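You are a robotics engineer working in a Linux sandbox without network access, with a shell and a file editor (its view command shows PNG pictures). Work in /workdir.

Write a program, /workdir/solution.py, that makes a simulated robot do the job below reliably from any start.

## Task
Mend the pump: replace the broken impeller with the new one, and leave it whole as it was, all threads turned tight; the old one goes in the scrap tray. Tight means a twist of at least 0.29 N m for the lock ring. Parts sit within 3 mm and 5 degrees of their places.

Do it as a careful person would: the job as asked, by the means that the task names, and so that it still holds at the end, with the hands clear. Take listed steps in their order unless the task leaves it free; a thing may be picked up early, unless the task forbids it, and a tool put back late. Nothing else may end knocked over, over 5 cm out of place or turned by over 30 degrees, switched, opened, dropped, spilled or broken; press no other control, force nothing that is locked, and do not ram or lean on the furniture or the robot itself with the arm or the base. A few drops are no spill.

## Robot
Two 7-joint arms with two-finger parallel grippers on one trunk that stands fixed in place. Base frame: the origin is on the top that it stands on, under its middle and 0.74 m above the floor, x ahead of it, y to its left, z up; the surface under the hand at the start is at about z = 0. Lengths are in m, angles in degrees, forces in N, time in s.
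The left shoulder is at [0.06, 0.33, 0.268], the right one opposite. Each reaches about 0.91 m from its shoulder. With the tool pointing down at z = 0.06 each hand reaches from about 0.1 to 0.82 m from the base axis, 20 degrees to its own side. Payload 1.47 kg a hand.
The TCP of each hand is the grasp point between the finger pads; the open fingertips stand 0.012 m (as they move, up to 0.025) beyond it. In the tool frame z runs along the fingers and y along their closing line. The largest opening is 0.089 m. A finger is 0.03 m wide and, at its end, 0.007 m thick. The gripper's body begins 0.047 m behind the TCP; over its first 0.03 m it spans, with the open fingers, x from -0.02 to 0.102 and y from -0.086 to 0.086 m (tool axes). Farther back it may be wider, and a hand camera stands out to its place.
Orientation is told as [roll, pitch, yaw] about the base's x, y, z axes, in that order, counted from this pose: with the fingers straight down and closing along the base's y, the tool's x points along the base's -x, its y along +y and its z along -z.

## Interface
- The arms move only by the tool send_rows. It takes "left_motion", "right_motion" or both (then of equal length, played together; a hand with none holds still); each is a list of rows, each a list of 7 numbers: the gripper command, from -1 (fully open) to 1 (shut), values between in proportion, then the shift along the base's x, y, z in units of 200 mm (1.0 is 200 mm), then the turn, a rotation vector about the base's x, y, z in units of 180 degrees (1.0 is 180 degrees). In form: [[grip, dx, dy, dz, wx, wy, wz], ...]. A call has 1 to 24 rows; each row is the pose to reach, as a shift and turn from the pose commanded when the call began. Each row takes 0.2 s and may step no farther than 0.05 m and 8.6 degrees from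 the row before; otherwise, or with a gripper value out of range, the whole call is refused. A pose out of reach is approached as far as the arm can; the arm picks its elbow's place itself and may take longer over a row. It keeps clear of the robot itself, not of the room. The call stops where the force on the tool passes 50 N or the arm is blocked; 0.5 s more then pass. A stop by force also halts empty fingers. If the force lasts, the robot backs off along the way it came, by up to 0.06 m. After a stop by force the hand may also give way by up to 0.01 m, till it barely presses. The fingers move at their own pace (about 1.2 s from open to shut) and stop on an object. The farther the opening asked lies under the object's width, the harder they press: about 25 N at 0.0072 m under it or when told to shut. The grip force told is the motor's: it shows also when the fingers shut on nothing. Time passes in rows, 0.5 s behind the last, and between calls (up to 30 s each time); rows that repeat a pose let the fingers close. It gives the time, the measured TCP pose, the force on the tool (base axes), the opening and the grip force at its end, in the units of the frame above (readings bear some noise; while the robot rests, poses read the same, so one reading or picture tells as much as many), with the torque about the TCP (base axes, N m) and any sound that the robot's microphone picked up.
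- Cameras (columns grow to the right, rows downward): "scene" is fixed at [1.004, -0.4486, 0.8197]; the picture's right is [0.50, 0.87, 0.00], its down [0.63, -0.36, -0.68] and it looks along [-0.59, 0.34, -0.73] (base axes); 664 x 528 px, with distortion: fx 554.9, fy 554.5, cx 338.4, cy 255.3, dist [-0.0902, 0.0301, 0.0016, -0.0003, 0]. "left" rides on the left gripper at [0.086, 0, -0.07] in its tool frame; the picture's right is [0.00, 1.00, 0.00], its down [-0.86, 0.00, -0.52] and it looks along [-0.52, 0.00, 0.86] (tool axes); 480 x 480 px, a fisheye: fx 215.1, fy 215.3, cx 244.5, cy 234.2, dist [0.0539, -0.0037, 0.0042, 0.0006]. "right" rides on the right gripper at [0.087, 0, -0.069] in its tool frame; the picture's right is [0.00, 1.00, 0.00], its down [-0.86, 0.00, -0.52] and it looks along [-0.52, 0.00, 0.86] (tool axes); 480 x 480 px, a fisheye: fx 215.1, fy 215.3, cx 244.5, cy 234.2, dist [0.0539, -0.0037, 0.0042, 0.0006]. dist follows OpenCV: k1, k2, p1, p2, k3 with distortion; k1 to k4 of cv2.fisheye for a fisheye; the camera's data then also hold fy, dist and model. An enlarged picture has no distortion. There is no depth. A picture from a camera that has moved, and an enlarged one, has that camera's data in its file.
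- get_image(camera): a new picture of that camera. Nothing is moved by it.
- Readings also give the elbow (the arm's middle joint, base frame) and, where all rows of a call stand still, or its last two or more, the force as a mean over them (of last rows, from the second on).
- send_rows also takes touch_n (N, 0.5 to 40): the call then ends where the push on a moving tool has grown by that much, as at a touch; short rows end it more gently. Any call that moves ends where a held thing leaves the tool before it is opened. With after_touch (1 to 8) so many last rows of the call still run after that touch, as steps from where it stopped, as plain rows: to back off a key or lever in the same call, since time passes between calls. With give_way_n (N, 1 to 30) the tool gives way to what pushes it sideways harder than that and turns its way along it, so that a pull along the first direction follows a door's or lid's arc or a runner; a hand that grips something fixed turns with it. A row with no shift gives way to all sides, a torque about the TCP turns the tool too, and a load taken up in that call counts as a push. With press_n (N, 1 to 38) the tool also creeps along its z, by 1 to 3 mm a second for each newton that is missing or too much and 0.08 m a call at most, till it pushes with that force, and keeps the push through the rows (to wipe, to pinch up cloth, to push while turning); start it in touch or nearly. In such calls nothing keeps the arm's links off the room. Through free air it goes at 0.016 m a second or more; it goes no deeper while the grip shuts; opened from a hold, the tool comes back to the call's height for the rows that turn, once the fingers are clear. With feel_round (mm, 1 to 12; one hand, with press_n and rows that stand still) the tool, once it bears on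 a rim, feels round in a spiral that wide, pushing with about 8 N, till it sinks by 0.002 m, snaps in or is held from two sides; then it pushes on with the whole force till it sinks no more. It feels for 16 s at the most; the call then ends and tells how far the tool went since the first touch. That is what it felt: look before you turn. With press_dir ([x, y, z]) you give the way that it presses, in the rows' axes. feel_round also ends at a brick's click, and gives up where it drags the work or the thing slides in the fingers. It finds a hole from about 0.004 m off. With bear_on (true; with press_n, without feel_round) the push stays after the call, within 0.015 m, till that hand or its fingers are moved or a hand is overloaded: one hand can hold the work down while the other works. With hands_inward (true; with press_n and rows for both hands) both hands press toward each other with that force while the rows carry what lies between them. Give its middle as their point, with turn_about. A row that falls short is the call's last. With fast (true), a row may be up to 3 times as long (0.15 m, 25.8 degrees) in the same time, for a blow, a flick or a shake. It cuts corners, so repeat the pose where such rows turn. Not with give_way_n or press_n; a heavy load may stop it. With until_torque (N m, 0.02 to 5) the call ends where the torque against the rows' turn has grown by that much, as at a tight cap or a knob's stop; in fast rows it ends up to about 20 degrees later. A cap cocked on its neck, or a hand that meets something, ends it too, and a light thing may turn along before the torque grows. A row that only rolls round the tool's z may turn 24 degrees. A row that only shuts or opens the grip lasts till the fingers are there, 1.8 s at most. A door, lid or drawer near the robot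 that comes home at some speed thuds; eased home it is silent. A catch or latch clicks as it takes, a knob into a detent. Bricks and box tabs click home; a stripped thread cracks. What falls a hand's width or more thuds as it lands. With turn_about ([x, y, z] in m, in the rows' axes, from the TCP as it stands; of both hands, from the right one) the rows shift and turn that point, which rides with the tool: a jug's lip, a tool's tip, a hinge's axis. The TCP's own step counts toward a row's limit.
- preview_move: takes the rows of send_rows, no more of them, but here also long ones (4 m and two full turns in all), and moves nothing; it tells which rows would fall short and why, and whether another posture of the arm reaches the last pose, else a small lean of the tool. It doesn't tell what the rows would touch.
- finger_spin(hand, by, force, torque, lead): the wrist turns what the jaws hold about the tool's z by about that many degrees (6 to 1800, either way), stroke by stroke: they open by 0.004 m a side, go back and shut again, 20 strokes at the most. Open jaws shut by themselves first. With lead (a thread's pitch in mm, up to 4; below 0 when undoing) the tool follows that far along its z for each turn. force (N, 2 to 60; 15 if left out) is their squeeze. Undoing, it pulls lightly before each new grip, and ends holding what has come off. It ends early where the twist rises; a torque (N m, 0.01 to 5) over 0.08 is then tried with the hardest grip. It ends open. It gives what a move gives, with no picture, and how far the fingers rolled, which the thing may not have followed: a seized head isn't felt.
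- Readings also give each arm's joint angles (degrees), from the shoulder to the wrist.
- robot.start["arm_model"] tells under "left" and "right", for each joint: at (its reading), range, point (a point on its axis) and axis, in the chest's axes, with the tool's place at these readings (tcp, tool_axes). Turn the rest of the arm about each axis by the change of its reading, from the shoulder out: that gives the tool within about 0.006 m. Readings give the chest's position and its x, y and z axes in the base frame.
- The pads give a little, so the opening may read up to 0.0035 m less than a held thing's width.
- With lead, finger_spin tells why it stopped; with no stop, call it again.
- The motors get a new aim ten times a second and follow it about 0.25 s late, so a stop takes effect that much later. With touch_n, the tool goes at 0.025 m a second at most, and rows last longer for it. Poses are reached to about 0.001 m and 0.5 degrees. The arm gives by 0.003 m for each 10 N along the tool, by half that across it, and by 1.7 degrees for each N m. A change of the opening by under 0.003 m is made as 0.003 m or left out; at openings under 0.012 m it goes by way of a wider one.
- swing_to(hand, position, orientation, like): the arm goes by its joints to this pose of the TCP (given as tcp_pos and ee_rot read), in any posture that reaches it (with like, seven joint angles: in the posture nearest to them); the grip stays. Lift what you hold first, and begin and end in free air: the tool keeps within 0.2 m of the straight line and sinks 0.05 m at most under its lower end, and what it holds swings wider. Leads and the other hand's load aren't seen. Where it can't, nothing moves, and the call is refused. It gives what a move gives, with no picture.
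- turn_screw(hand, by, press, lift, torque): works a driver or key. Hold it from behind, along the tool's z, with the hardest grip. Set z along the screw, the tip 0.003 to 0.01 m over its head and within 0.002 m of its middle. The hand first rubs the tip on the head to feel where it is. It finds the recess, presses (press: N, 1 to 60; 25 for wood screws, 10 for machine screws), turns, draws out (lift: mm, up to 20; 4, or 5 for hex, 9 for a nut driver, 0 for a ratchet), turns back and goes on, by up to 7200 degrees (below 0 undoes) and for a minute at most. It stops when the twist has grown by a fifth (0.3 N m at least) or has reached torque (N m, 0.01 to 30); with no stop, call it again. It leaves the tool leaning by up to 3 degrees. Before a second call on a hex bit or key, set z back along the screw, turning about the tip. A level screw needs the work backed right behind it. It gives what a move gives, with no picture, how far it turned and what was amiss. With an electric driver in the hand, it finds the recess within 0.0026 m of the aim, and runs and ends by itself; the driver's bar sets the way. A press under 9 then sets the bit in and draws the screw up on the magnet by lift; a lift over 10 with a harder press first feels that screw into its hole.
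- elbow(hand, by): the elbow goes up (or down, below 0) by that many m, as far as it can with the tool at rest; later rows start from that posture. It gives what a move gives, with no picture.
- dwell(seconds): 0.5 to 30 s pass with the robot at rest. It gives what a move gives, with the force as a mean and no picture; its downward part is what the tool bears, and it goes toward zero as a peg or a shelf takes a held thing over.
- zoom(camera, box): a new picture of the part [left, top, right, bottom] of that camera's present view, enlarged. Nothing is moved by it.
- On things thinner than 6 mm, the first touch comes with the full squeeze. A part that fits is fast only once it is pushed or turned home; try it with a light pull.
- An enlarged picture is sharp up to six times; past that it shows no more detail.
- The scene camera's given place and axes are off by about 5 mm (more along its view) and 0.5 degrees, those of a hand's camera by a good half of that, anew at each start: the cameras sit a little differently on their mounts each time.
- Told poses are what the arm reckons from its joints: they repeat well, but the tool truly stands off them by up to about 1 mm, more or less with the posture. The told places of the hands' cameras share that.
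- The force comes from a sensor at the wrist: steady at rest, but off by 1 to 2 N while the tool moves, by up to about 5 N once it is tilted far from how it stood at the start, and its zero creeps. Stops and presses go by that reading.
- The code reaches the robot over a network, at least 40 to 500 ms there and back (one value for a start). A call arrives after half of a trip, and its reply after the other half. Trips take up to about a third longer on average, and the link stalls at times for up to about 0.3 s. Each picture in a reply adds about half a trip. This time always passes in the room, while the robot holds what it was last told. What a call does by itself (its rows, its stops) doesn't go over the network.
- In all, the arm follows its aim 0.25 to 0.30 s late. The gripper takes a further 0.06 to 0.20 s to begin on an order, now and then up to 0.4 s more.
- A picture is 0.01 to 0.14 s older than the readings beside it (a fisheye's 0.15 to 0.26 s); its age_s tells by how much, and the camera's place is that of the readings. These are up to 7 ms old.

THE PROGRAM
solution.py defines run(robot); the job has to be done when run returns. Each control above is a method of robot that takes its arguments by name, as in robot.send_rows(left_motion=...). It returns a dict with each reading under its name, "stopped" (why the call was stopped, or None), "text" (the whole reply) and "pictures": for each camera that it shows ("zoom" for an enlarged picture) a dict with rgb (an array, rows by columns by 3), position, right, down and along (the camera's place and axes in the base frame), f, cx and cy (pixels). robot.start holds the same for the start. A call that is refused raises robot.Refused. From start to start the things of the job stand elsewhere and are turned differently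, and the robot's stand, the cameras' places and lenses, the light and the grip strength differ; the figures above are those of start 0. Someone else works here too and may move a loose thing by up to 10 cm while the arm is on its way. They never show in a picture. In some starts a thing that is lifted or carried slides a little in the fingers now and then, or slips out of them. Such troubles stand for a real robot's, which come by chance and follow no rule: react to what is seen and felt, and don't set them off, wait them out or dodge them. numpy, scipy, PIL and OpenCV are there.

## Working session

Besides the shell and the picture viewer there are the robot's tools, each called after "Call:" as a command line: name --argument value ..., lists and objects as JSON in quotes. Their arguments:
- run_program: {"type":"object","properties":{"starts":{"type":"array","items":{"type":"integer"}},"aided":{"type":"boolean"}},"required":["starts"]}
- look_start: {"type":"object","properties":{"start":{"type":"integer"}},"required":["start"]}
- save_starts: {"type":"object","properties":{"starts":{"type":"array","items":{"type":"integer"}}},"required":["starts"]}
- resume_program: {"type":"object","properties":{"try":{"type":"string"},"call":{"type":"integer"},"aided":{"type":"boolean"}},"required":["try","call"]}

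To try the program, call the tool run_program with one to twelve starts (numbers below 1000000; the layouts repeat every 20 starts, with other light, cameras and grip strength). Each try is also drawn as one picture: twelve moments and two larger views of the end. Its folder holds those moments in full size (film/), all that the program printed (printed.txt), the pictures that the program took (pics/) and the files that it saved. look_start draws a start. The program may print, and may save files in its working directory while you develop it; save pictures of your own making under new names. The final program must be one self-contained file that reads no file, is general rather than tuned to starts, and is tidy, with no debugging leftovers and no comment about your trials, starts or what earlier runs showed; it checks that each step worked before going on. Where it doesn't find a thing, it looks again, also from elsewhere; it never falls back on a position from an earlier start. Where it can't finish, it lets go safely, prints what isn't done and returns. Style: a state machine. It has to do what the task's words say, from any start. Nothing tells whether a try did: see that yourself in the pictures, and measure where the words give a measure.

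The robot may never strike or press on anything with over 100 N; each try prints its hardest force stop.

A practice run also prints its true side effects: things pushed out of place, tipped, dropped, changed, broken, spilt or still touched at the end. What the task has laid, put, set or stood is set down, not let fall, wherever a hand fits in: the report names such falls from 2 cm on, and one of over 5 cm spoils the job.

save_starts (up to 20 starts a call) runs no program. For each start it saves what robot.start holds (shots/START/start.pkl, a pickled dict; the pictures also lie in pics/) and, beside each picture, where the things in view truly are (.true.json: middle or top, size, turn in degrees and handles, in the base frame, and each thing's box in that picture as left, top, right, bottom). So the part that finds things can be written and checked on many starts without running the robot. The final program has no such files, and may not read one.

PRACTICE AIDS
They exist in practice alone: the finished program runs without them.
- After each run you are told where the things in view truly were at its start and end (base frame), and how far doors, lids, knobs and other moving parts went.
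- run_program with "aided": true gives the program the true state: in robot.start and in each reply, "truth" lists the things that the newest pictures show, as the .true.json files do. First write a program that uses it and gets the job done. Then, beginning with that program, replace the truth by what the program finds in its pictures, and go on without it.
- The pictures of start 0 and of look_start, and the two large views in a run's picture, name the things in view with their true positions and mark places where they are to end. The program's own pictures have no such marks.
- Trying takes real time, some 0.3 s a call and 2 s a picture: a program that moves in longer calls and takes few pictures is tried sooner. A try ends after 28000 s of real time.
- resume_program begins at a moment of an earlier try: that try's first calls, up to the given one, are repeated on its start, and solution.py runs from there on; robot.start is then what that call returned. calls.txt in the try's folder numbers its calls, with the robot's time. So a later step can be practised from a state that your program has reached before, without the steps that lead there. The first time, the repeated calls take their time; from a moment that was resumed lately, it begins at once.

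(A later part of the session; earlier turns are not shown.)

```bash
cd /workdir && cat src/a_base.py src/c_arm.py src/e_run.py
```

```text
"""Mend the pump: take it apart, scrap the broken impeller, fit the new one and close it tight."""
import math
from collections import Counter, namedtuple
from contextlib import suppress
from functools import cached_property
from operator import attrgetter

import cv2
import numpy as np
from scipy import ndimage
from scipy.spatial import ConvexHull
from scipy.spatial.transform import Rotation

# Lengths are in m, angles in degrees, forces in N and torques in N m.

# ---------------------------------------------------------------------------- geometry

UP = np.array([0.0, 0.0, 1.0])
TOOL_DOWN = np.diag([-1.0, 1.0, -1.0])
TABLE_MIDDLE = np.array([0.4, 0.0, 0.0])


def norm(vectors):
    return np.linalg.norm(vectors, axis=-1)


def unit(vectors):
    return vectors / np.maximum(norm(vectors), 1e-12)[..., None]


def at(point, z):
    return np.array([point[0], point[1], z], float)


def apart(a, b):
    """Distance as seen from above."""
    return norm((np.asarray(a) - b)[..., :2])


def wrap(angle):
    return (angle + 180.0) % 360.0 - 180.0


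def heading(vector):
    return math.degrees(math.atan2(vector[1], vector[0]))


def angle_between(a, b):
    return math.degrees(math.atan2(norm(np.cross(a, b)), a @ b))


def turn(vector):
    return Rotation.from_rotvec(vector, degrees=True).as_matrix()


def turn_of(matrix):
    return Rotation.from_matrix(matrix).as_rotvec(degrees=True)


def swing(a, b):
    """The shortest turn that takes direction a to direction b."""
    return turn(unit(np.cross(a, b) + [1e-9, 0.0, 0.0]) * angle_between(a, b))


def ramp(value, zero, one):
    return np.clip((value - zero) / (one - zero), 0.0, 1.0)


class Frame(namedtuple("Frame", "pos rot")):
    """A place and three axes (the columns of rot)."""

    def local(self, points):
        return (points - self.pos) @ self.rot

    def world(self, points):
        return self.pos + points @ self.rot.T

    def moved(self, shift):
        return Frame(self.pos + shift, self.rot)

    def at_height(self, z):
        return Frame(at(self.pos, z), self.rot)

    def is_like(self, other, distance, angle):
        return norm(self.pos - other.pos) < distance and norm(turn_of(self.rot @ other.rot.T)) < angle


class Pose(namedtuple("Pose", "foot axis")):
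    """Where a round part is: the middle of its lower end and the direction of its axis."""

    def point(self, height):
        return self.foot + self.axis * height

    def moved(self, shift):
        return Pose(self.foot + shift, self.axis)

    def within(self, frame):
        return Pose(frame.local(self.foot), self.axis @ frame.rot)

    def out_of(self, frame):
        return Pose(frame.world(self.foot), frame.rot @ self.axis)

    @property
    def tilt(self):
        return angle_between(self.axis, UP)

    @property
    def frame(self):
        return Frame(self.foot, swing(UP, self.axis))


# ---------------------------------------------------------------------------- the parts

Tube = namedtuple("Tube", "bore radius bottom top smooth", defaults=[True])
Rim = namedtuple("Rim", "radius height slack", defaults=[0.0])


class Part:
    """A solid of revolution: a stack of tubes, and the rims that show as edges in a picture."""

    def __init__(self, name, colour, tubes, rims, coloured=slice(None), seat=0.0, hold=0.0, width=0.0,
                 rests=(0.0,), rock=0.0):
        self.name, self.colour, self.tubes, self.rims = name, colour, tubes, rims
        self.height = max(tube.top for tube in tubes)
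        self.radius = max(tube.radius for tube in tubes)
        self.coloured = tubes[coloured]
        self.seat = seat      # height of its foot in the pump
        self.hold = hold      # height of the TCP over its foot in a good grip
        self.width = width    # opening of the fingers in that grip
        self.rests = rests    # tilts at which it stays put on a table
        self.rock = rock      # how far off such a tilt it still rocks into it

    def middle(self, pose):
        return pose.point(self.height / 2)

    def lowest(self, pose):
        level = math.hypot(*pose.axis[:2])
        return min(pose.point(h)[2] - tube.radius * level for tube in self.tubes for h in (tube.bottom, tube.top))

    def highest(self, pose):
        return -self.lowest(Pose(-pose.foot, -pose.axis))

    def contains(self, pose, points):
        height = (points - pose.foot) @ pose.axis
        radius = norm(points - pose.foot - height[..., None] * pose.axis)
        skin = 0.0003
        return np.any([(radius >= t.bore + skin * (t.bore > 0)) & (radius < t.radius - skin)
                       & (height > t.bottom) & (height < t.top) for t in self.tubes], axis=0)

    def centred(self, point, axis):
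        return Pose(point - axis * self.height / 2, axis)


def impeller(name, colour):
    """A dark rotor on a neck, a disc with vanes and a stem with a chamfered end."""
    tubes = [Tube(0.0, 0.008, 0.0, 0.001, False), Tube(0.0, 0.009, 0.001, 0.0296),
             Tube(0.0, 0.006, 0.0296, 0.0336, False), Tube(0.0, 0.0166, 0.0336, 0.0357),
             Tube(0.0, 0.015, 0.0357, 0.043, False), Tube(0.0, 0.00605, 0.043, 0.0679),
             Tube(0.0, 0.005, 0.0679, 0.069, False)]
    rims = [Rim(0.0087, 0.0005, 0.0004), Rim(0.0166, 0.0336, 0.0002), Rim(0.0166, 0.0357, 0.0002),
            Rim(0.00605, 0.0679, 0.0002)]
    return Part(name, colour, tubes, rims, coloured=slice(3, None), seat=0.040, hold=0.076, width=0.012,
                rests=(0.0, 77.0), rock=7.0)


RING = Part("lock ring", "yellow",
            [Tube(0.0239, 0.0286, 0.0, 0.016), Tube(0.0145, 0.0286, 0.016, 0.019), Tube(0.0145, 0.0275, 0.019, 0.020, False)],
            [Rim(0.0145, 0.020), Rim(0.0145, 0.016), Rim(0.0239, 0.0),
             Rim(0.0286, 0.019, 0.0005), Rim(0.0286, 0.0005, 0.0005)],
            seat=0.079, hold=0.024, width=0.057, rests=(0.0, 90.0, 180.0), rock=14.0)
COVER = Part("cover", "blue",
             [Tube(0.0089, 0.018, 0.0, 0.0059), Tube(0.0089, 0.0231, 0.0059, 0.01), Tube(0.0089, 0.0124, 0.01, 0.046)],
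             [Rim(0.0089, 0.046), Rim(0.0124, 0.046), Rim(0.0231, 0.01), Rim(0.0231, 0.0059),
              Rim(0.018, 0.0), Rim(0.0089, 0.0)],
             seat=0.085, hold=0.046, width=0.024, rests=(0.0, 106.4), rock=28.0)
OLD = impeller("broken impeller", "brown")
NEW = impeller("new impeller", "white")
HOUSING = Part("pump housing", None, [Tube(0.010, 0.040, 0.0, 0.074), Tube(0.0184, 0.0225, 0.074, 0.091)], [])
CLOSED = Part("closed pump", "yellow", RING.tubes + [Tube(0.0089, 0.0125, 0.016, 0.052)],
              RING.rims + [Rim(0.0089, 0.052), Rim(0.0125, 0.052)], coloured=slice(0, 3), seat=RING.seat)


# ---------------------------------------------------------------------------- the arms

MAX_GAP = 0.089
MAX_ROWS = 24
OUT_OF_REACH = "out of reach"
FINGER = [(-0.015, 0.012, 0.02), (0.015, 0.012, 0.02), (0.0, 0.025, -0.005), (0.0, 0.042, -0.04)]
BODY = [(0.1, 0.025, -0.05), (0.06, 0.015, -0.047), (0.12, 0.02, -0.08), (-0.06, 0.02, -0.13)]
WRIST_RADIUS = 0.058


def tool_axes(yaw, lean=0.0):
    """Tool axes with the fingers down; a lean above zero lowers the camera's side."""
    return turn(UP * yaw) @ turn([0.0, -lean, 0.0]) @ TOOL_DOWN


def split_axes(rot):
    """Tool axes as a yaw and the turn that is left over."""
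    _, _, z, w = Rotation.from_matrix(rot @ TOOL_DOWN).as_quat()
    yaw = wrap(math.degrees(2 * math.atan2(z, w)))
    return yaw, turn_of(turn(-UP * yaw) @ rot @ TOOL_DOWN)


class Readings:
    """The robot's latest readings, shared by both arms."""

    def __init__(self, robot):
        self.robot, self.latest = robot, robot.start


class Arm:
    """One arm. Its twist is the tool's yaw, counted from the pose with the camera on the side away from the shoulder."""

    def __init__(self, readings, side):
        self.readings, self.robot, self.side = readings, readings.robot, side
        self.shoulder = at(self.robot.start["arm_model"][side]["point"][0], 0.0)
        self.sense = 1 if side == "left" else -1
        self.command = -1.0
        self.aim = self.tool
        self.camera = Camera(self.robot, side, self)

    def read(self, name):
        return np.array(self.readings.latest[f"{self.side}_{name}"])

    @property
    def tool(self):
        rot = Rotation.from_euler("xyz", self.read("ee_rot"), degrees=True).as_matrix()
        return Frame(self.read("tcp_pos"), rot @ TOOL_DOWN)

    @property
    def gap(self):
        return float(self.read("finger_gap"))

    @property
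    def is_wound_up(self):
        """Whether far turns have left the upper arm rolled far out of its usual posture."""
        return abs(self.read("joint angles")[2]) > 55.0

    def twist_of(self, frame):
        return wrap(split_axes(frame.rot)[0] - heading(frame.pos - self.shoulder) - 180.0)

    def frame(self, point, twist=0.0, lean=0.0):
        return Frame(np.array(point, float), tool_axes(heading(point - self.shoulder) + 180.0 + twist, lean))

    def hull(self, frame, gap):
        """Points on the outside of the fingers, of the gripper's body and camera, and in the middle of the wrist."""
        fingers = [(x, y + gap / 2, z) for x, y, z in FINGER]
        fingers, body = (frame.world(np.array([(x, side * y, z) for x, y, z in half for side in (-1, 1)]))
                         for half in (fingers, BODY))
        flange, knuckle = frame.world(-0.15 * UP), frame.world(-0.24 * UP)
        forearm = unit(at(self.shoulder, 0.55) - knuckle)
        return fingers, body, np.array([flange, knuckle, knuckle + 0.08 * forearm, knuckle + 0.19 * forearm])

    def line(self, start, goal, step, turn_step):
        """Frames along a straight line, turning the way that keeps the wrist inside its range."""
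        (yaw, lean), (_, last_lean) = split_axes(start.rot), split_axes(goal.rot)
        twist = self.twist_of(start)
        if start is self.aim:
            wrist = self.sense * self.read("joint angles")[6]
            twist = wrist + wrap(twist - wrist)
        sweep = self.twist_of(goal) - twist + wrap(heading(goal.pos - self.shoulder) - heading(start.pos - self.shoulder))
        if apart(goal.pos, start.pos) < 0.003 and abs(sweep) > 30 and max(norm(lean), norm(last_lean)) < 1.5 \
                and abs(goal.pos[2] - start.pos[2]) < 0.003:
            turn_step *= 2.5
        count = max(1, math.ceil(norm(goal.pos - start.pos) / step),
                    math.ceil((abs(sweep) + norm(last_lean - lean)) / turn_step))
        return [Frame(start.pos + (goal.pos - start.pos) * s,
                      turn(UP * (yaw + sweep * s)) @ turn(lean + (last_lean - lean) * s) @ TOOL_DOWN)
                for s in np.arange(1, count + 1) / count]

    def rows(self, frames):
        return {f"{self.side}_motion": [
            [float(v) for v in (self.command, *((f.pos - self.aim.pos) / 0.2), *(turn_of(f.rot @ self.aim.rot.T) / 180))]
            for f in frames]}

    def play(self, frames, **options):
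        """Send the frames as rows. Gives why the move ended early, or None."""
        for first in range(0, len(frames), MAX_ROWS):
            batch = frames[first:first + MAX_ROWS]
            reply = self.readings.latest = self.robot.send_rows(**self.rows(batch), **options)
            stopped = reply["stopped"] or (OUT_OF_REACH if OUT_OF_REACH in reply["text"] else None)
            self.aim = self.tool if stopped or "press_n" in options else batch[-1]
            if stopped:
                return stopped
        return None

    def go(self, goal, step=0.03, turn_step=8.0, **options):
        return self.play(self.line(self.aim, goal, step, turn_step) + [goal], **options)

    def swing(self, goal):
        """Go to a frame by the joints, ending in the usual posture, with the elbow up."""
        angles = Rotation.from_matrix(goal.rot @ TOOL_DOWN).as_euler("xyz", degrees=True)
        posture = [-self.sense * heading(goal.pos - self.shoulder), 0.0, 0.0, 80.0, 0.0, 80.0, 0.0]
        self.readings.latest = self.robot.swing_to(hand=self.side, position=goal.pos.tolist(),
                                                   orientation=angles.tolist(), like=posture)
        self.aim = self.tool

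    def wait(self, rows=2):
        return self.play([self.aim] * rows)

    def settle(self):
        """Trim out what the tool, at rest in free air, is off from its aim."""
        goal = self.aim
        for _ in range(5):
            shift, twist = goal.pos - self.tool.pos, turn_of(goal.rot @ self.tool.rot.T)
            if norm(shift) < 0.0003 and norm(twist) < 0.25:
                return
            gain = 0.9 if norm(shift) > 0.0015 else 0.6
            if self.play([Frame(goal.pos + gain * shift, turn(gain * twist) @ goal.rot)] * 2):
                return
            self.aim = goal

    def fingers(self, width):
        self.command = float(np.clip(1 - 2 * width / MAX_GAP, -1.0, 1.0))
        return self.wait()

    def reaches(self, goals):
        """Whether the arm can pass through these frames in turn."""
        frames, start = [], self.aim
        for goal in goals:
            frames += self.line(start, goal, 0.25, 60.0)
            start = goal
        try:
            return "fall short" not in self.robot.preview_move(**self.rows(frames))["text"]
        except self.robot.Refused:
            return False


def run(robot):
    Job(robot).run()
```

```bash
cd /workdir && sed -n 300,520p src/d_job.py
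```

```text
        self.rise()
        return self.locate

    def screw_on(self):
        """One stroke of doing the ring up: briskly while it is far from home, then slowly till the twist rises."""
        arm = self.main
        arm.fingers(RING.width + SPARE)
        self.take_over(arm)
        start = arm.frame(at(self.pump, self.known[RING].foot[2] + RING.hold), STROKE)
        if self.travel(start, direct=apart(arm.aim.pos, self.pump) < 0.004):
            raise Blocked
        arm.settle()
        left = self.ring_height()
        if left is None or left > 0.004 and self.visits[0, "screw_on"] % 7 == 0:
            return self.refit
        self.idle_torque, self.torque = arm.read("wrist_torque")[2], 0.0
        if not self.shut_on(RING):
            return self.back_off
        near_home = left < HOME
        if self.move(arm.frame(start.pos, -STROKE), turn_step=1.0 if near_home else 8.0, press_n=4, until_torque=0.2):
            return self.tighten if near_home else self.check
        return self.screw_on

    def tighten(self):
        """Turn on, degree by degree, till the wrist has felt the torque aimed at or the stroke is used up."""
        arm = self.arm
        for _ in range(60):
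            self.move(Frame(arm.aim.pos, turn(-UP) @ arm.aim.rot))
            self.torque = max(self.torque, arm.read("wrist_torque")[2] - self.idle_torque)
            if self.torque > TORQUE or arm.twist_of(arm.aim) < -STROKE:
                break
        return self.check

    def check(self):
        """Let go of the ring and see that it sits as deep as at first, with the cover under it."""
        self.arm.fingers(RING.width + SPARE)
        self.move(self.arm.aim.at_height(0.15), 0.01)
        closed = Pose(at(self.pump, CLOSED.seat), UP)
        seen = self.sight(CLOSED, self.arm.camera, CLOSED.middle(closed), closed, thorough=False).pose
        left = self.ring_height()
        if seen is None or left is None or left > HOME or seen.tilt > 3.0:
            return self.refit
        return self.finish if self.torque > 1.3 * TIGHT else self.screw_on

    def refit(self):
        """The ring doesn't go home: take it off again and start over from the cover."""
        self.steps = [(RING, ASIDE), (COVER, PUMP), (RING, PUMP)]
        self.visits = Counter({key: count for key, count in self.visits.items() if key[1] == "refit"})
        if self.visits[0, "refit"] > 2:
            raise Stuck("the lock ring doesn't go home")
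        return self.back_off

    def finish(self):
        self.travel(self.arm.frame(at(self.pump, LOOKOUT)))
        print(f"The pump is mended; its lock ring was turned tight with {self.torque:.2f} N m.")
        return None

    def recover(self):
        """The part has slipped out: let it come to rest and look for it under the hand."""
        below = self.part.middle(self.held.out_of(self.arm.tool))
        over_pump = apart(below, self.pump) < 0.01
        self.known[self.part] = Pose(at(below, self.part.seat if over_pump else 0.0), UP)
        self.held, self.retakes = None, 4
        self.arm.wait(10)
        return self.back_off

    def back_off(self):
        """Rise clear of the work and take stock."""
        if self.held is None:
            self.arm.fingers(max(self.arm.gap, self.part.width + SPARE))
        try:
            self.rise()
        except Blocked:
            self.unwind()
        if self.held is not None:
            return self.inspect
        if self.pump is None:
            return self.survey
        return self.locate if self.steps else self.screw_on

    def give_up(self, trouble):
        """Put down what is held, on a free spot or else on what is under it, clear the hand and say what is left."""
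        troubles = (Slipped, Blocked, Stuck, self.robot.Refused)
        if self.held is not None:
            with suppress(*troubles):
                self.set_down()
            with suppress(*troubles):
                self.move(self.arm.aim.at_height(0.0), 0.004, touch_n=3)
            self.held = None
        with suppress(*troubles):
            self.back_off()
        todo = [f"the {part.name} {goal}" for part, goal in self.steps] + ["the lock ring turned tight"]
        print(f"Stopped: {trouble}. Not done: {'; '.join(todo)}.")

    # ------------------------------------------------------------------------ moving

    def move(self, goal, step=0.03, **options):
        """Move the working arm in a line. Gives whether a touch or twist that was felt for ended the move."""
        stopped = self.arm.go(goal, step, **options)
        if self.held is not None and (self.arm.gap < self.part.width / 2 or "left the tool" in (stopped or "")):
            raise Slipped
        if stopped and (stopped == OUT_OF_REACH or not {"touch_n", "until_torque", "feel_round"} & set(options)):
            raise Blocked
        return bool(stopped)

    def route(self, goal):
        """The way to a frame: up, across and down; higher up if something tall stands in the way."""
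        arm, here = self.arm, self.arm.aim
        up = here.at_height(max(here.pos[2], TRAVEL))
        across = goal.at_height(max(goal.pos[2], TRAVEL, min(here.pos[2], LOOKOUT)))
        room = [self.room.clearance(np.vstack(arm.hull(frame, arm.gap)[:2])).min()
                for frame in [up, *arm.line(up, across, 0.03, 15.0)]]
        if min(room) < min(0.01, room[0] - 0.005, room[-1] - 0.005):
            height = LOOKOUT if self.held is None else LOOKOUT + 0.04
            high = [frame.at_height(max(frame.pos[2], height)) for frame in (up, across)]
            if arm.reaches(high):
                up, across = high
        return [up, across, goal]

    def travel(self, goal, direct=False):
        """Go to a frame, feeling the way where it is low. Gives whether the hand touched something."""
        step = 0.03 if self.held is None else 0.02
        if not (direct or goal.is_like(self.arm.aim.at_height(goal.pos[2]), 0.004, 9.0)):
            for frame in self.route(goal)[:2]:
                if not frame.is_like(self.arm.aim, 0.001, 0.5):
                    self.move(frame, step)
        if goal.pos[2] > min(self.arm.aim.pos[2], TRAVEL) - 0.004:
            return self.move(goal, step)
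        if self.arm.aim.pos[2] > TRAVEL + 0.02:
            self.move(goal.at_height(TRAVEL), step)
        return self.move(goal, 0.005, touch_n=6)

    def rise(self):
        if self.arm.aim.pos[2] < TRAVEL - 0.001:
            self.move(self.arm.aim.at_height(TRAVEL), 0.03 if self.held is None else 0.01)
        self.arm.aim = self.arm.tool

    def take_over(self, arm):
        """Go on with this arm, once the other one is parked high up on its own side.

        That one stretches out before it rises, so that its elbow doesn't swing back and out toward a wall.
        """
        idle = self.helper if arm is self.main else self.main
        park = idle.frame(idle.shoulder + (0.55, 0.0, 0.72), 0.0, -70.0)
        if not idle.tool.is_like(park, 0.05, 20.0):
            raised = idle.aim.at_height(max(idle.aim.pos[2], 0.38))
            ahead = idle.frame(idle.shoulder + (0.48, 0.0, raised.pos[2]))
            for frame in (raised, idle.frame(raised.pos), ahead, park):
                if idle.go(frame) not in (None, OUT_OF_REACH):
                    raise Blocked
        self.arm = arm
        if arm.is_wound_up:
            self.unwind()

    def unwind(self):
        """Bring the hand high over the middle of the table, and there swing the arm into its usual posture."""
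        arm = self.arm
        home, goal = (arm.frame(at(arm.shoulder + reach * unit(TABLE_MIDDLE - arm.shoulder), SWING))
                      for reach in (0.46, 0.55))
        with suppress(Blocked):
            self.move(arm.aim.at_height(max(arm.aim.pos[2], LOOKOUT)))
        if arm.aim.pos[2] < TRAVEL and self.move(home, 0.005, touch_n=12):
            raise Blocked
        self.move(home)
        with suppress(self.robot.Refused):
            arm.swing(goal)

    def shut_on(self, part):
        self.arm.fingers(0.0)
        return abs(self.arm.gap - part.width) < 0.005

    def sink(self, entry):
        """Lower the held part till it bears on the pump. Gives the height of its foot there."""
        depth = self.held.out_of(self.arm.tool).foot[2]
        for _ in range(3):
            if depth < entry.rest + 0.002:
                break
            self.move(self.arm.aim.moved(UP * (entry.rest - 0.004 - depth)), 0.0015, touch_n=3)
            depth = self.held.out_of(self.arm.tool).foot[2]
            if depth > entry.gate - 0.003:
                break
        return depth

    def lower_onto(self, floor):
        """Lower the held part till it bears on the floor of that height."""
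        self.measure_grip()
        for _ in range(3):
            above = self.part.lowest(self.held.out_of(self.arm.tool)) - floor
            if above > 0.012 and not self.move(self.arm.aim.moved(UP * (0.008 - above)), 0.004, touch_n=4):
                above = 0.008
            if self.move(self.arm.aim.moved(-UP * (above + 0.008)), 0.002, touch_n=3):
                if self.part.lowest(self.held.out_of(self.arm.tool)) < floor + 0.005:
                    return
            self.measure_grip()
            if abs(self.part.lowest(self.held.out_of(self.arm.tool)) - floor) < 0.005:
                return
        raise Blocked

    # ------------------------------------------------------------------------ planning

    def clearance(self, points):
        """How far the points are from the nearest thing on the table, not counting the present part."""
        things = [(apart(points, self.pump) - 0.05, 0.09)]
        things += [(apart(points, part.middle(pose)) - 0.035, part.highest(pose))
                   for part, pose in self.known.items() if part is not self.part]
        if self.tray:
            things.append((-self.tray.depth(points), Tray.HEIGHT))
        distances = [np.maximum(aside, points[..., 2] - top) for aside, top in things]
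        return np.min([self.room.clearance(points), *distances], axis=0)

    def crowding(self, frame, gap):
        """A cost that grows as the hand and the wrist, in this frame, come near to other things."""
        fingers, body, wrist = self.arm.hull(frame, gap)
        hand_lack = np.maximum(1 - self.clearance(np.vstack([fingers, body])) / 0.025, 0.0)
        wrist_lack = np.maximum(1 - (self.clearance(wrist) - WRIST_RADIUS) / 0.03, 0.0)
        overlap = np.maximum(hand_lack - 1, 0.0).sum()
        grounded = body[:, 2].min() < 0.005
        return 0.4 * hand_lack @ hand_lack + 4 * (overlap + wrist_lack @ wrist_lack) + 100 * grounded

    def easiest(self, plans, costs, tries=None, gap=None):
        """The index of the cheapest plan (frames to go to in turn) within reach, counting in how crowded it is."""
```

```bash
cd /workdir && cat src/b_vision.py
```

```text
# ---------------------------------------------------------------------------- pictures

SHRINK = 3
DIRECTIONS = 8


def fingertip(gap):
    """How far the fingertips stand beyond the TCP at this opening."""
    return float(np.interp(gap, [0.03, 0.058, 0.075, 0.089], [0.0253, 0.0215, 0.0174, 0.0125]))


def tints(rgb, reference):
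    """Lightness, redness and blueness against a reference colour, on a log scale."""
    r, g, b = np.moveaxis(np.log(rgb + 8.0) - np.log(reference + 8.0), -1, 0)
    return (r + g + b) / 3, r - g, b - (r + g) / 2


COLOURS = {
    "table": lambda light, red, blue: (abs(red) < 0.06) & (abs(blue) < 0.07) & (light > -0.7) & (light < 0.35),
    "yellow": lambda light, red, blue: ramp(blue, -0.55, -0.85) * ramp(red, 0.6, 0.4),
    "blue": lambda light, red, blue: ramp(blue, 0.4, 0.65) * ramp(red, -0.1, -0.22),
    "red": lambda light, red, blue: ramp(red, 0.6, 0.85),
    "brown": lambda light, red, blue: ramp(red, 0.13, 0.2) * ramp(red, 0.6, 0.48) * ramp(blue, -0.1, -0.22)
    * ramp(blue, -1.1, -0.85),
    "white": lambda light, red, blue: ramp(blue, 0.03, 0.08) * ramp(blue, 0.36, 0.26) * ramp(light, -0.85, -0.05)
    * ramp(abs(red), 0.22, 0.14),
}


class View:
    """One picture with the means to project into it. hand is the tool's frame and the opening, if it rides on one."""

    def __init__(self, camera, picture, hand=None):
        self.camera, self.picture, self.hand = camera, picture, hand
        self.told = Frame(np.array(picture["position"]), np.array([picture[k] for k in ("right", "down", "along")]).T)
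        self.masks = {}

    @property
    def eye(self):
        error = self.camera.error
        return Frame(self.told.world(error[:3]), self.told.rot @ turn(error[3:]))

    @cached_property
    def smooth(self):
        return cv2.GaussianBlur(self.picture["rgb"].astype(np.float32), (0, 0), 0.7 if "dist" in self.picture else 1.2)

    @cached_property
    def edge_maps(self):
        """For each of a few directions, how clear an edge across it runs near each pixel of the shrunken picture."""
        gx, gy = (cv2.Sobel(self.smooth, cv2.CV_32F, *order, scale=0.125) for order in ((1, 0), (0, 1)))
        level = cv2.blur(self.smooth.mean(axis=-1), (15, 15)) + 40.0
        maps = []
        for a in np.arange(DIRECTIONS) * math.pi / DIRECTIONS:
            across, along = norm(gx * math.cos(a) + gy * math.sin(a)), norm(gy * math.cos(a) - gx * math.sin(a))
            clear = cv2.GaussianBlur(ramp((across - 1.8 * along) / level, 0.008, 0.03).astype(np.float32), (0, 0), 1.0)
            near = cv2.GaussianBlur(cv2.dilate(clear, np.ones((3, 3), np.uint8)), (0, 0), 1.5)
            maps.append(cv2.resize(near, None, fx=1 / SHRINK, fy=1 / SHRINK, interpolation=cv2.INTER_AREA))
        return maps

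    def mask(self, colour):
        if colour not in self.masks:
            self.masks[colour] = COLOURS[colour](*tints(self.smooth, self.camera.table)).astype(np.float32)
        return self.masks[colour]

    def project(self, points):
        """Pixels of the points; far outside of the picture for those that the lens doesn't take in."""
        x, y, z = np.moveaxis(self.eye.local(points), -1, 0)
        lens = self.picture
        if lens.get("model") == "fisheye":
            angle = np.arctan2(np.hypot(x, y), z)
            bent = angle * np.polyval([*lens["dist"][::-1], 1.0], angle ** 2) / np.maximum(np.hypot(x, y), 1e-9)
            u, v, seen = x * bent, y * bent, angle < 1.1
        else:
            u, v, seen = x / np.maximum(z, 0.01), y / np.maximum(z, 0.01), z > 0.01
            if "dist" in lens:
                k1, k2, p1, p2, k3 = lens["dist"]
                r2 = u * u + v * v
                bent, seen = np.polyval([k3, k2, k1, 1.0], r2), seen & (r2 < 1.2)
                u, v = (u * bent + 2 * p1 * u * v + p2 * (r2 + 2 * u * u),
                        v * bent + 2 * p2 * u * v + p1 * (r2 + 2 * v * v))
        pixels = np.stack([lens["cx"] + lens["f"] * u, lens["cy"] + lens.get("fy", lens["f"]) * v], axis=-1)
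        return np.where(seen[..., None], pixels, -1e4)

    def on_plane(self, pixel, point, normal):
        """Where the ray through a pixel of an enlarged picture meets a plane."""
        lens, eye = self.picture, self.eye
        ray = eye.rot @ [pixel[0] - lens["cx"], pixel[1] - lens["cy"], lens["f"]]
        return eye.pos + ray * ((point - eye.pos) @ normal) / (ray @ normal)

    def onto_floor(self, part, pose, floor):
        """The part's pose, moved along the line of sight till it rests on a floor of that height."""
        middle = part.middle(pose)
        sight = middle - self.eye.pos
        return pose.moved(sight * (floor - part.lowest(pose)) / sight[2])

    def scale(self, points):
        """Pixels to a metre at these points."""
        return self.picture["f"] / norm(points - self.eye.pos)

    def shows(self, points, margin=0):
        """Which points lie in the picture and aren't behind the gripper's body."""
        pixels = self.project(points)
        size = np.array(self.picture["rgb"].shape[1::-1])
        shown = ((pixels >= margin) & (pixels <= size - 1 - margin)).all(axis=-1)
        if self.hand:
            sight = (points - self.eye.pos) @ self.hand[0].rot
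            shown &= -sight[..., 0] < 1.9 * sight[..., 2]
        return shown

    def behind_fingers(self, points):
        if not self.hand:
            return np.zeros(len(points), bool)
        tool, gap = self.hand
        eye = tool.local(self.eye.pos)
        sight = tool.local(points) - eye
        steps = np.minimum(np.arange(0.06, 0.15, 0.0015), norm(sight)[:, None])
        x, y, z = np.moveaxis(eye + unit(sight)[:, None] * steps[..., None], -1, 0)
        back, aside = fingertip(gap) - z, abs(y) - gap / 2
        return ((abs(x) < 0.017) & (back > -0.002) & (aside > -0.001)
                & (aside < 0.014 + 1.5 * np.maximum(back - 0.03, 0.0))).any(axis=1)

    def sample(self, image, pixels):
        """The image's values at pixels given as a table with two or more dimensions; zero outside of it."""
        pixels = pixels.astype(np.float32)
        return cv2.remap(image, pixels[..., 0], pixels[..., 1], cv2.INTER_LINEAR)

    def from_above(self, colour, grid):
        """Where the colour shows on a grid of points."""
        return self.sample(self.mask(colour), self.project(grid)) * self.shows(grid)


def table_grid(z, step, centre=(0.42, 0.0), half=(0.52, 0.62)):
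    xs, ys = (np.arange(c - h, c + h + step / 2, step) for c, h in zip(centre, half))
    return np.stack(np.broadcast_arrays(xs[:, None], ys[None, :], z), axis=-1)


class Camera:
    """A camera, the colour that the bare table has for it, and the measured error of its told place."""

    def __init__(self, robot, name, arm=None):
        self.robot, self.name, self.arm = robot, name, arm
        self.error = np.zeros(6)
        self.first = self.view(robot.start["pictures"][name])
        if arm:
            self.mount = Frame(arm.tool.local(self.first.told.pos), arm.tool.rot.T @ self.first.told.rot)
        ground = table_grid(0.0, 0.006, (0.35, 0.0), (0.25, 0.35))
        colours = self.first.sample(self.first.smooth, self.first.project(ground))[self.first.shows(ground)]
        self.table = self.commonest(colours) if len(colours) else np.full(3, 128.0)

    @staticmethod
    def commonest(colours):
        """The colour that most of these share, leaving aside blacks and whites."""
        light, red, blue = tints(colours, np.full(3, 128.0))
        tint = np.stack([red, blue, light / 4], axis=-1)
        likeness = [(norm(tint - t) < 0.05) & (light > -0.8) for t in tint[::max(1, len(tint) // 200)]]
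        return np.median(colours[max(likeness, key=np.count_nonzero)], axis=0)

    def view(self, picture):
        return View(self, picture, self.arm and (self.arm.tool, self.arm.gap))

    def wide(self):
        return self.view(self.robot.get_image(camera=self.name)["pictures"][self.name])

    def close_up(self, point, radius):
        """An enlarged picture of what lies within radius of the point, or None if that is out of view."""
        present = self.view(self.first.picture)
        if self.arm:
            present.told = Frame(self.arm.tool.world(self.mount.pos), self.arm.tool.rot @ self.mount.rot)
        if not present.shows(point, margin=8):
            return None
        size = np.array(present.picture["rgb"].shape[1::-1])
        half = np.clip(radius * present.scale(point), size.min() / 12, size.min() / 3)
        middle = np.clip(present.project(point), half, size - half)
        box = [int(round(edge)) for edge in (*(middle - half), *(middle + half))]
        return self.view(self.robot.zoom(camera=self.name, box=box)["pictures"]["zoom"])


# ---------------------------------------------------------------------------- finding parts in pictures

Fit = namedtuple("Fit", "pose score")
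by_score = attrgetter("score")


def unhidden(points, view, solids):
    """Which of the points the view sees past the hand and the solids (parts with poses)."""
    sight = points[:, None] + unit(view.eye.pos - points)[:, None] * np.arange(0.0008, 0.06, 0.0012)[:, None]
    seen = view.shows(points, margin=4) & ~view.behind_fingers(points)
    for part, pose in solids:
        seen &= ~part.contains(pose, sight).any(axis=1)
    return seen


def outline(part, pose, view, others=()):
    """Points on the part's edges that the view can see, the edges' directions and the slack of the model there."""
    frame = pose.frame
    eye = frame.local(view.eye.pos)
    rows = []
    for rim in part.rims:
        for a in np.linspace(0.0, 2 * math.pi, max(24, int(rim.radius * 4000)), endpoint=False):
            rows.append((rim.radius, a, rim.height, 1.0, rim.slack))
    for tube in part.tubes:
        if tube.smooth and tube.radius < math.hypot(*eye[:2]):
            slack = max([rim.slack for rim in part.rims if rim.radius == tube.radius], default=0.0)
            for side in (-1, 1):
                a = math.atan2(eye[1], eye[0]) + side * math.acos(tube.radius / math.hypot(*eye[:2]))
                rows += [(tube.radius, a, h, 0.0, slack) for h in np.arange(tube.bottom + 0.001, tube.top, 0.002)]
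    radius, a, height, is_rim, slack = np.array(rows).T
    points = frame.world(np.stack([radius * np.cos(a), radius * np.sin(a), height], axis=-1))
    along = np.stack([-np.sin(a) * is_rim, np.cos(a) * is_rim, 1.0 - is_rim], axis=-1) @ frame.rot.T
    seen = unhidden(points, view, [(part, pose), *others])
    return points[seen], along[seen], slack[seen]


def shares(view, points):
    """Weights for the points of an outline, so that each bit of it in the picture counts once."""
    cells = np.round(view.project(points) / (0.002 * view.scale(points.mean(axis=0)))) @ [1.0, 1e4]
    _, which, counts = np.unique(cells, return_inverse=True, return_counts=True)
    return 1.0 / counts[which]


def colour_share(part, pose, view, others=()):
    """How much of the part's visible surface has its colour."""
    a = np.linspace(0.0, 2 * math.pi, 24, endpoint=False)
    circle = np.stack([np.cos(a), np.sin(a), 0 * a], axis=-1)
    points = pose.frame.world(np.vstack([circle * (tube.radius - 0.002) + UP * (tube.bottom + tube.top) / 2
                                         for tube in part.coloured]))
    points = points[unhidden(points, view, others)]
    return float(view.sample(view.mask(part.colour), view.project(points)[None]).mean()) if len(points) else 0.0


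def edge_offsets(view, points, along, reach):
    """For each point: how far off the nearest clear edge lies (px), how clear it is, and px per m of shift."""
    pixels = view.project(points)
    slopes = np.stack([view.project(points + 1e-4 * e) - pixels for e in np.eye(3)], axis=-1) / 1e-4
    tangent = unit(np.einsum("nij,nj->ni", slopes, along))
    normal = tangent[:, ::-1] * [1.0, -1.0]
    reach = max(2.5, reach * float(np.median(view.scale(points))))
    steps = np.arange(-math.ceil(reach) - 1, math.ceil(reach) + 1.1, 0.5)
    across = pixels[:, None] + normal[:, None] * steps[:, None]
    profile = np.mean([view.sample(view.smooth, across + tangent[:, None] * s) for s in (-1.5, 0.0, 1.5)], axis=0)
    rise = norm(profile[:, 3:] - profile[:, :-3])
    steps = (steps[3:] + steps[:-3]) / 2
    clarity = rise / (profile.mean(axis=(1, 2))[:, None] + 40.0)
    peak = (rise[:, 1:-1] >= rise[:, :-2]) & (rise[:, 1:-1] > rise[:, 2:])
    merit = peak * np.sqrt(clarity[:, 1:-1]) * np.exp(-(steps[1:-1] / reach) ** 2)
    row, best = np.arange(len(points)), merit.argmax(axis=1) + 1
    left, top, right = (rise[row, best + k] for k in (-1, 0, 1))
    offset = steps[best] + np.clip(0.25 * (right - left) / np.maximum(2 * top - left - right, 1e-6), -0.25, 0.25)
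    return offset, ramp(clarity[row, best], 0.02, 0.07) * peak.any(axis=1), np.einsum("ni,nij->nj", normal, slopes)


def fit_outline(part, first, views, leeway, axes=np.eye(3), others=(), calibrate=False):
    """Move the part from its first pose till its outline lies on the edges in the views.

    leeway says how far it may be off: in m along the three axes and in degrees about them. With calibrate,
    the error of the camera's place is worked out too. The score is the share of the outline that meets edges.
    """
    camera, pose, pivot = views[0].camera, first, part.middle(first)
    spread = np.concatenate([leeway, [0.004] * 3 + [0.5] * 3 if calibrate else []])
    change, first_error = np.zeros(len(spread)), camera.error
    for reach in (0.002, 0.002, 0.0015, 0.0015, 0.001, 0.0008, 0.0006, 0.0006):
        rows, offsets, weights, met = [], [], [], []
        for view in views:
            points, along, slack = outline(part, pose, view, others)
            if len(points) < 20:
                continue
            offset, clarity, slope = edge_offsets(view, points, along, reach + slack.max())
            columns = [slope @ axes, np.radians(np.cross(points - part.middle(pose), slope) @ axes)]
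            if calibrate:
                eye = view.eye
                columns += [-slope @ eye.rot, -np.radians(np.cross(points - eye.pos, slope) @ eye.rot)]
            noise = np.hypot(0.6, slack * view.scale(points))
            width = np.maximum(2 * noise, 0.5 * reach * view.scale(points))
            rows.append(np.hstack(columns))
            offsets.append(offset)
            weights.append(clarity / (1 + (offset / width) ** 2) ** 2 / (3 * noise) ** 2)
            met.append(np.average(clarity * (abs(offset) < 2 * noise), weights=shares(view, points)))
        if not rows:
            return Fit(first, 0.0)
        rows, offsets, weights = np.vstack(rows), np.concatenate(offsets), np.concatenate(weights)
        change = change + np.linalg.solve(rows.T @ (rows * weights[:, None]) + np.diag(spread ** -2.0),
                                          rows.T @ (weights * offsets) - change / spread ** 2)
        pose = first.moved(-pivot).out_of(Frame(pivot + axes @ change[:3], turn(axes @ change[3:6])))
        if calibrate:
            camera.error = first_error + change[6:]
    return Fit(pose, float(np.mean(met)))


def slide_to_edges(part, pose, view, normal, reach, others):
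    """Slide the part by up to reach, in the plane with that normal, to where its outline and colour suit the view."""
    points, along, _ = outline(part, pose, view, others)
    if len(points) < 20:
        return Fit(pose, 0.0)
    middle = part.middle(pose)
    pixels = view.project(points)
    du, dv = (view.project(points + 1e-4 * along) - pixels).T
    directions = np.round(np.arctan2(-du, dv) * DIRECTIONS / math.pi).astype(int) % DIRECTIONS
    span = int(reach * view.scale(middle) / SHRINK) + 1

    cells = np.clip((pixels + 0.5) // SHRINK, 0, len(view.edge_maps[0]) - 1).astype(int)

    def gather(images, weights):
        return sum(weight * image[v:v + 2 * span + 1, u:u + 2 * span + 1]
                   for image, (u, v), weight in zip(images, cells, weights.tolist()) if weight) / float(weights.sum())

    maps = [np.pad(image, span) for image in view.edge_maps]
    colour = np.pad(cv2.blur(view.mask(part.colour), (11, 11))[1::SHRINK, 1::SHRINK], span)
    coloured = (points - pose.foot) @ pose.axis > part.coloured[0].bottom - 1e-4
    merit = gather([maps[d] for d in directions], shares(view, points))
    if coloured.any():
        merit *= 0.5 + 0.5 * ramp(gather([colour] * len(points), coloured), 0.0, 0.3)
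    _, score, _, best = cv2.minMaxLoc(merit)
    pixel = view.project(middle) + (np.array(best) - span) * SHRINK
    return Fit(pose.moved(view.on_plane(pixel, middle, normal) - middle), score)


def best_fit(part, view, groups, leeway, reach, axes=np.eye(3), others=(), enough=10):
    """The best pose out of groups of guesses, which may be off by reach across the third of the axes.

    The likeliest guesses of each group are fitted to the edges. A fit in the wrong colour doesn't count,
    and one of which the view shows less than enough bits of outline counts for less.
    """
    fits = [Fit(None, 0.0)]
    for guesses in groups:
        rough = sorted((slide_to_edges(part, guess, view, axes[:, 2], reach, others) for guess in guesses),
                       key=by_score, reverse=True)
        for pose in [fit.pose for fit in rough[:3] if fit.score > max(0.15, 0.85 * rough[0].score)]:
            pose = slide_to_edges(part, pose, view, axes[:, 2], 0.004, others).pose
            pose, score = fit_outline(part, pose, [view], leeway, axes, others)
            shown = outline(part, pose, view, others)[0]
            if len(shown):
                score *= ramp(colour_share(part, pose, view, others), 0.02, 0.1)
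                fits.append(Fit(pose, float(score * min(shares(view, shown).sum() / enough, 1.0))))
    return max(fits, key=by_score)


def likely_places(part, view, z, count):
    """The places on the plane of height z where a patch of the part's colour and size shows, likeliest first."""
    step = 0.003
    grid = table_grid(z, step)
    inner = int(2 * part.radius / step) | 1
    outer = inner + 12
    flat = view.from_above(part.colour, grid)
    inside = cv2.blur(flat, (inner, inner))
    around = (cv2.blur(flat, (outer, outer)) * outer ** 2 - inside * inner ** 2) / (outer ** 2 - inner ** 2)
    paper = cv2.blur(view.from_above("white", grid), (3 * outer, 3 * outer))
    merit = (inside - 1.2 * around) * ramp(paper, 0.7, 0.1)
    peaks = (merit == cv2.dilate(merit, np.ones((13, 13), np.uint8))) & (merit > 0.05)
    return list(grid[peaks][np.argsort(-merit[peaks])][:count])


def calibrate(views, guess):
    """The closed pump's pose from close-ups all round it; also sets the error of the camera's place."""
    fits = [(view, best_fit(CLOSED, view, [[guess]], [0.01, 0.01, 0.005, 1.0, 1.0, 1.0], 0.02)) for view in views]
    fits = [(view, fit.pose) for view, fit in fits if fit.score > 0.5]
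    if len(fits) < 4:
        return Fit(guess, 0.0)
    rows = np.vstack([np.hstack([np.eye(3), -view.told.rot]) for view, _ in fits])
    offsets = np.concatenate([CLOSED.middle(pose) - CLOSED.middle(guess) for _, pose in fits])
    change = np.linalg.solve(rows.T @ rows + np.diag([0.0, 0.0, 10.0, 0.05, 0.05, 0.05]), rows.T @ offsets)
    camera = views[0].camera
    camera.error = camera.error + np.concatenate([change[3:], np.zeros(3)])
    return fit_outline(CLOSED, guess.moved(at(change, 0.0)), [view for view, _ in fits],
                       [0.01, 0.01, 0.0007, 0.15, 0.15, 0.15], calibrate=True)


class Tray:
    """The outline of the scrap tray's rim."""

    HEIGHT, FLOOR, AREA = 0.03, 0.004, 0.0165

    def __init__(self, points):
        self.hull = ConvexHull(points[:, :2])
        self.centre = at(cv2.minAreaRect(points[:, :2].astype(np.float32))[0], 0.0)

    @classmethod
    def seen_in(cls, view):
        step = 0.003
        grid = table_grid(cls.HEIGHT, step)
        red = (view.from_above("red", grid) > 0.5).astype(np.uint8)
        count, labels = cv2.connectedComponents(cv2.dilate(red, np.ones((15, 15), np.uint8)))
        patches = sorted((grid[(labels == label) & (red > 0)] for label in range(1, count)), key=len, reverse=True)
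        trays = (cls(patch) for patch in patches if len(patch) * step ** 2 > 0.35 * cls.AREA)
        return next((tray for tray in trays if 0.6 < tray.hull.volume / cls.AREA < 1.7), None)

    def depth(self, points):
        """How far inside the rim the points lie, as seen from above."""
        sides = self.hull.equations
        return -(points[..., :2] @ sides[:, :2].T + sides[:, 2]).max(axis=-1)


class Room:
    """A map of how high things may stand, in levels over a grid on the table.

    What a picture shows in front of bare table is empty, and so is all above it. But where many
    pictures show no such gap, something tall may hang over the spot, unless it is the tray's.
    """

    STEP, LEVELS = 0.008, 35

    def __init__(self):
        self.ground = table_grid(0.0, self.STEP)
        self.lowest_gap = np.full(self.ground.shape[:2], self.LEVELS)
        self.doubt = np.zeros(self.ground.shape[:2])
        self.middle = None        # the place of the work, which the leaflet faces
        self.distances = None

    def add(self, view):
        bare = cv2.erode(cv2.medianBlur(view.mask("table").astype(np.uint8), 3), np.ones((3, 3), np.uint8))
        gap = np.full_like(self.lowest_gap, self.LEVELS)
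        for level in reversed(range(self.LEVELS)):
            grid = self.ground + UP * level * self.STEP
            gap[(view.sample(bare, view.project(grid)) > 0) & view.shows(grid)] = level
        shown = view.shows(self.ground) & (view.from_above("red", self.ground) < 0.5)
        shown[shown] = ~view.behind_fingers(self.ground[shown])
        self.doubt += shown * np.where(gap == self.LEVELS, 2, -1)
        self.lowest_gap = np.minimum(self.lowest_gap, gap)
        self.distances = None

    @property
    def covered(self):
        """Where no table shows over a wide area: under and behind the leaflet, and beyond the table's edge."""
        return ndimage.binary_opening(self.doubt > 0, iterations=6)

    def is_covered(self, point):
        cell = (point - self.ground[0, 0])[:2, None] / self.STEP
        return ndimage.map_coordinates(ndimage.distance_transform_edt(self.covered), cell, order=1)[0] > 3

    @property
    def top(self):
        top = ndimage.grey_closing(np.where(self.covered, self.LEVELS, self.lowest_gap), size=3)
        return np.minimum(top, self.leaflet_face((top == self.LEVELS) & (self.ground[..., 0] > 0.2)))

    def leaflet_face(self, tall):
        """The levels of the face of the nearest tall thing, the leaflet, which leans back from its foot."""
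        edge = self.ground[tall & ~ndimage.binary_erosion(tall)]
        if self.middle is None or not len(edge):
            return self.LEVELS
        distance = apart(edge, self.middle)
        nearest = edge[distance < distance.min() + 0.05, :2].astype(np.float32)
        along, foot = (at(pair, 0.0) for pair in cv2.fitLine(nearest, cv2.DIST_L1, 0, 0.001, 0.01).reshape(2, 2))
        back = np.cross(along, UP)
        behind = (self.ground - foot) @ back * np.sign((foot - self.middle) @ back) + 0.015
        return np.where((behind > 0) & (apart(self.ground, foot) < 0.42), 2 * behind / self.STEP, self.LEVELS)

    def clearance(self, points):
        """How far the points are from anything that may stand on the table; below zero inside of it."""
        if self.distances is None:
            filled = np.arange(self.LEVELS + 16) < self.top[..., None]
            self.distances = ndimage.distance_transform_edt(~filled) - ndimage.distance_transform_edt(filled)
        cells = np.moveaxis(points - self.ground[0, 0], -1, 0) / self.STEP
        return self.STEP * ndimage.map_coordinates(self.distances, cells, order=1, mode="nearest")
```

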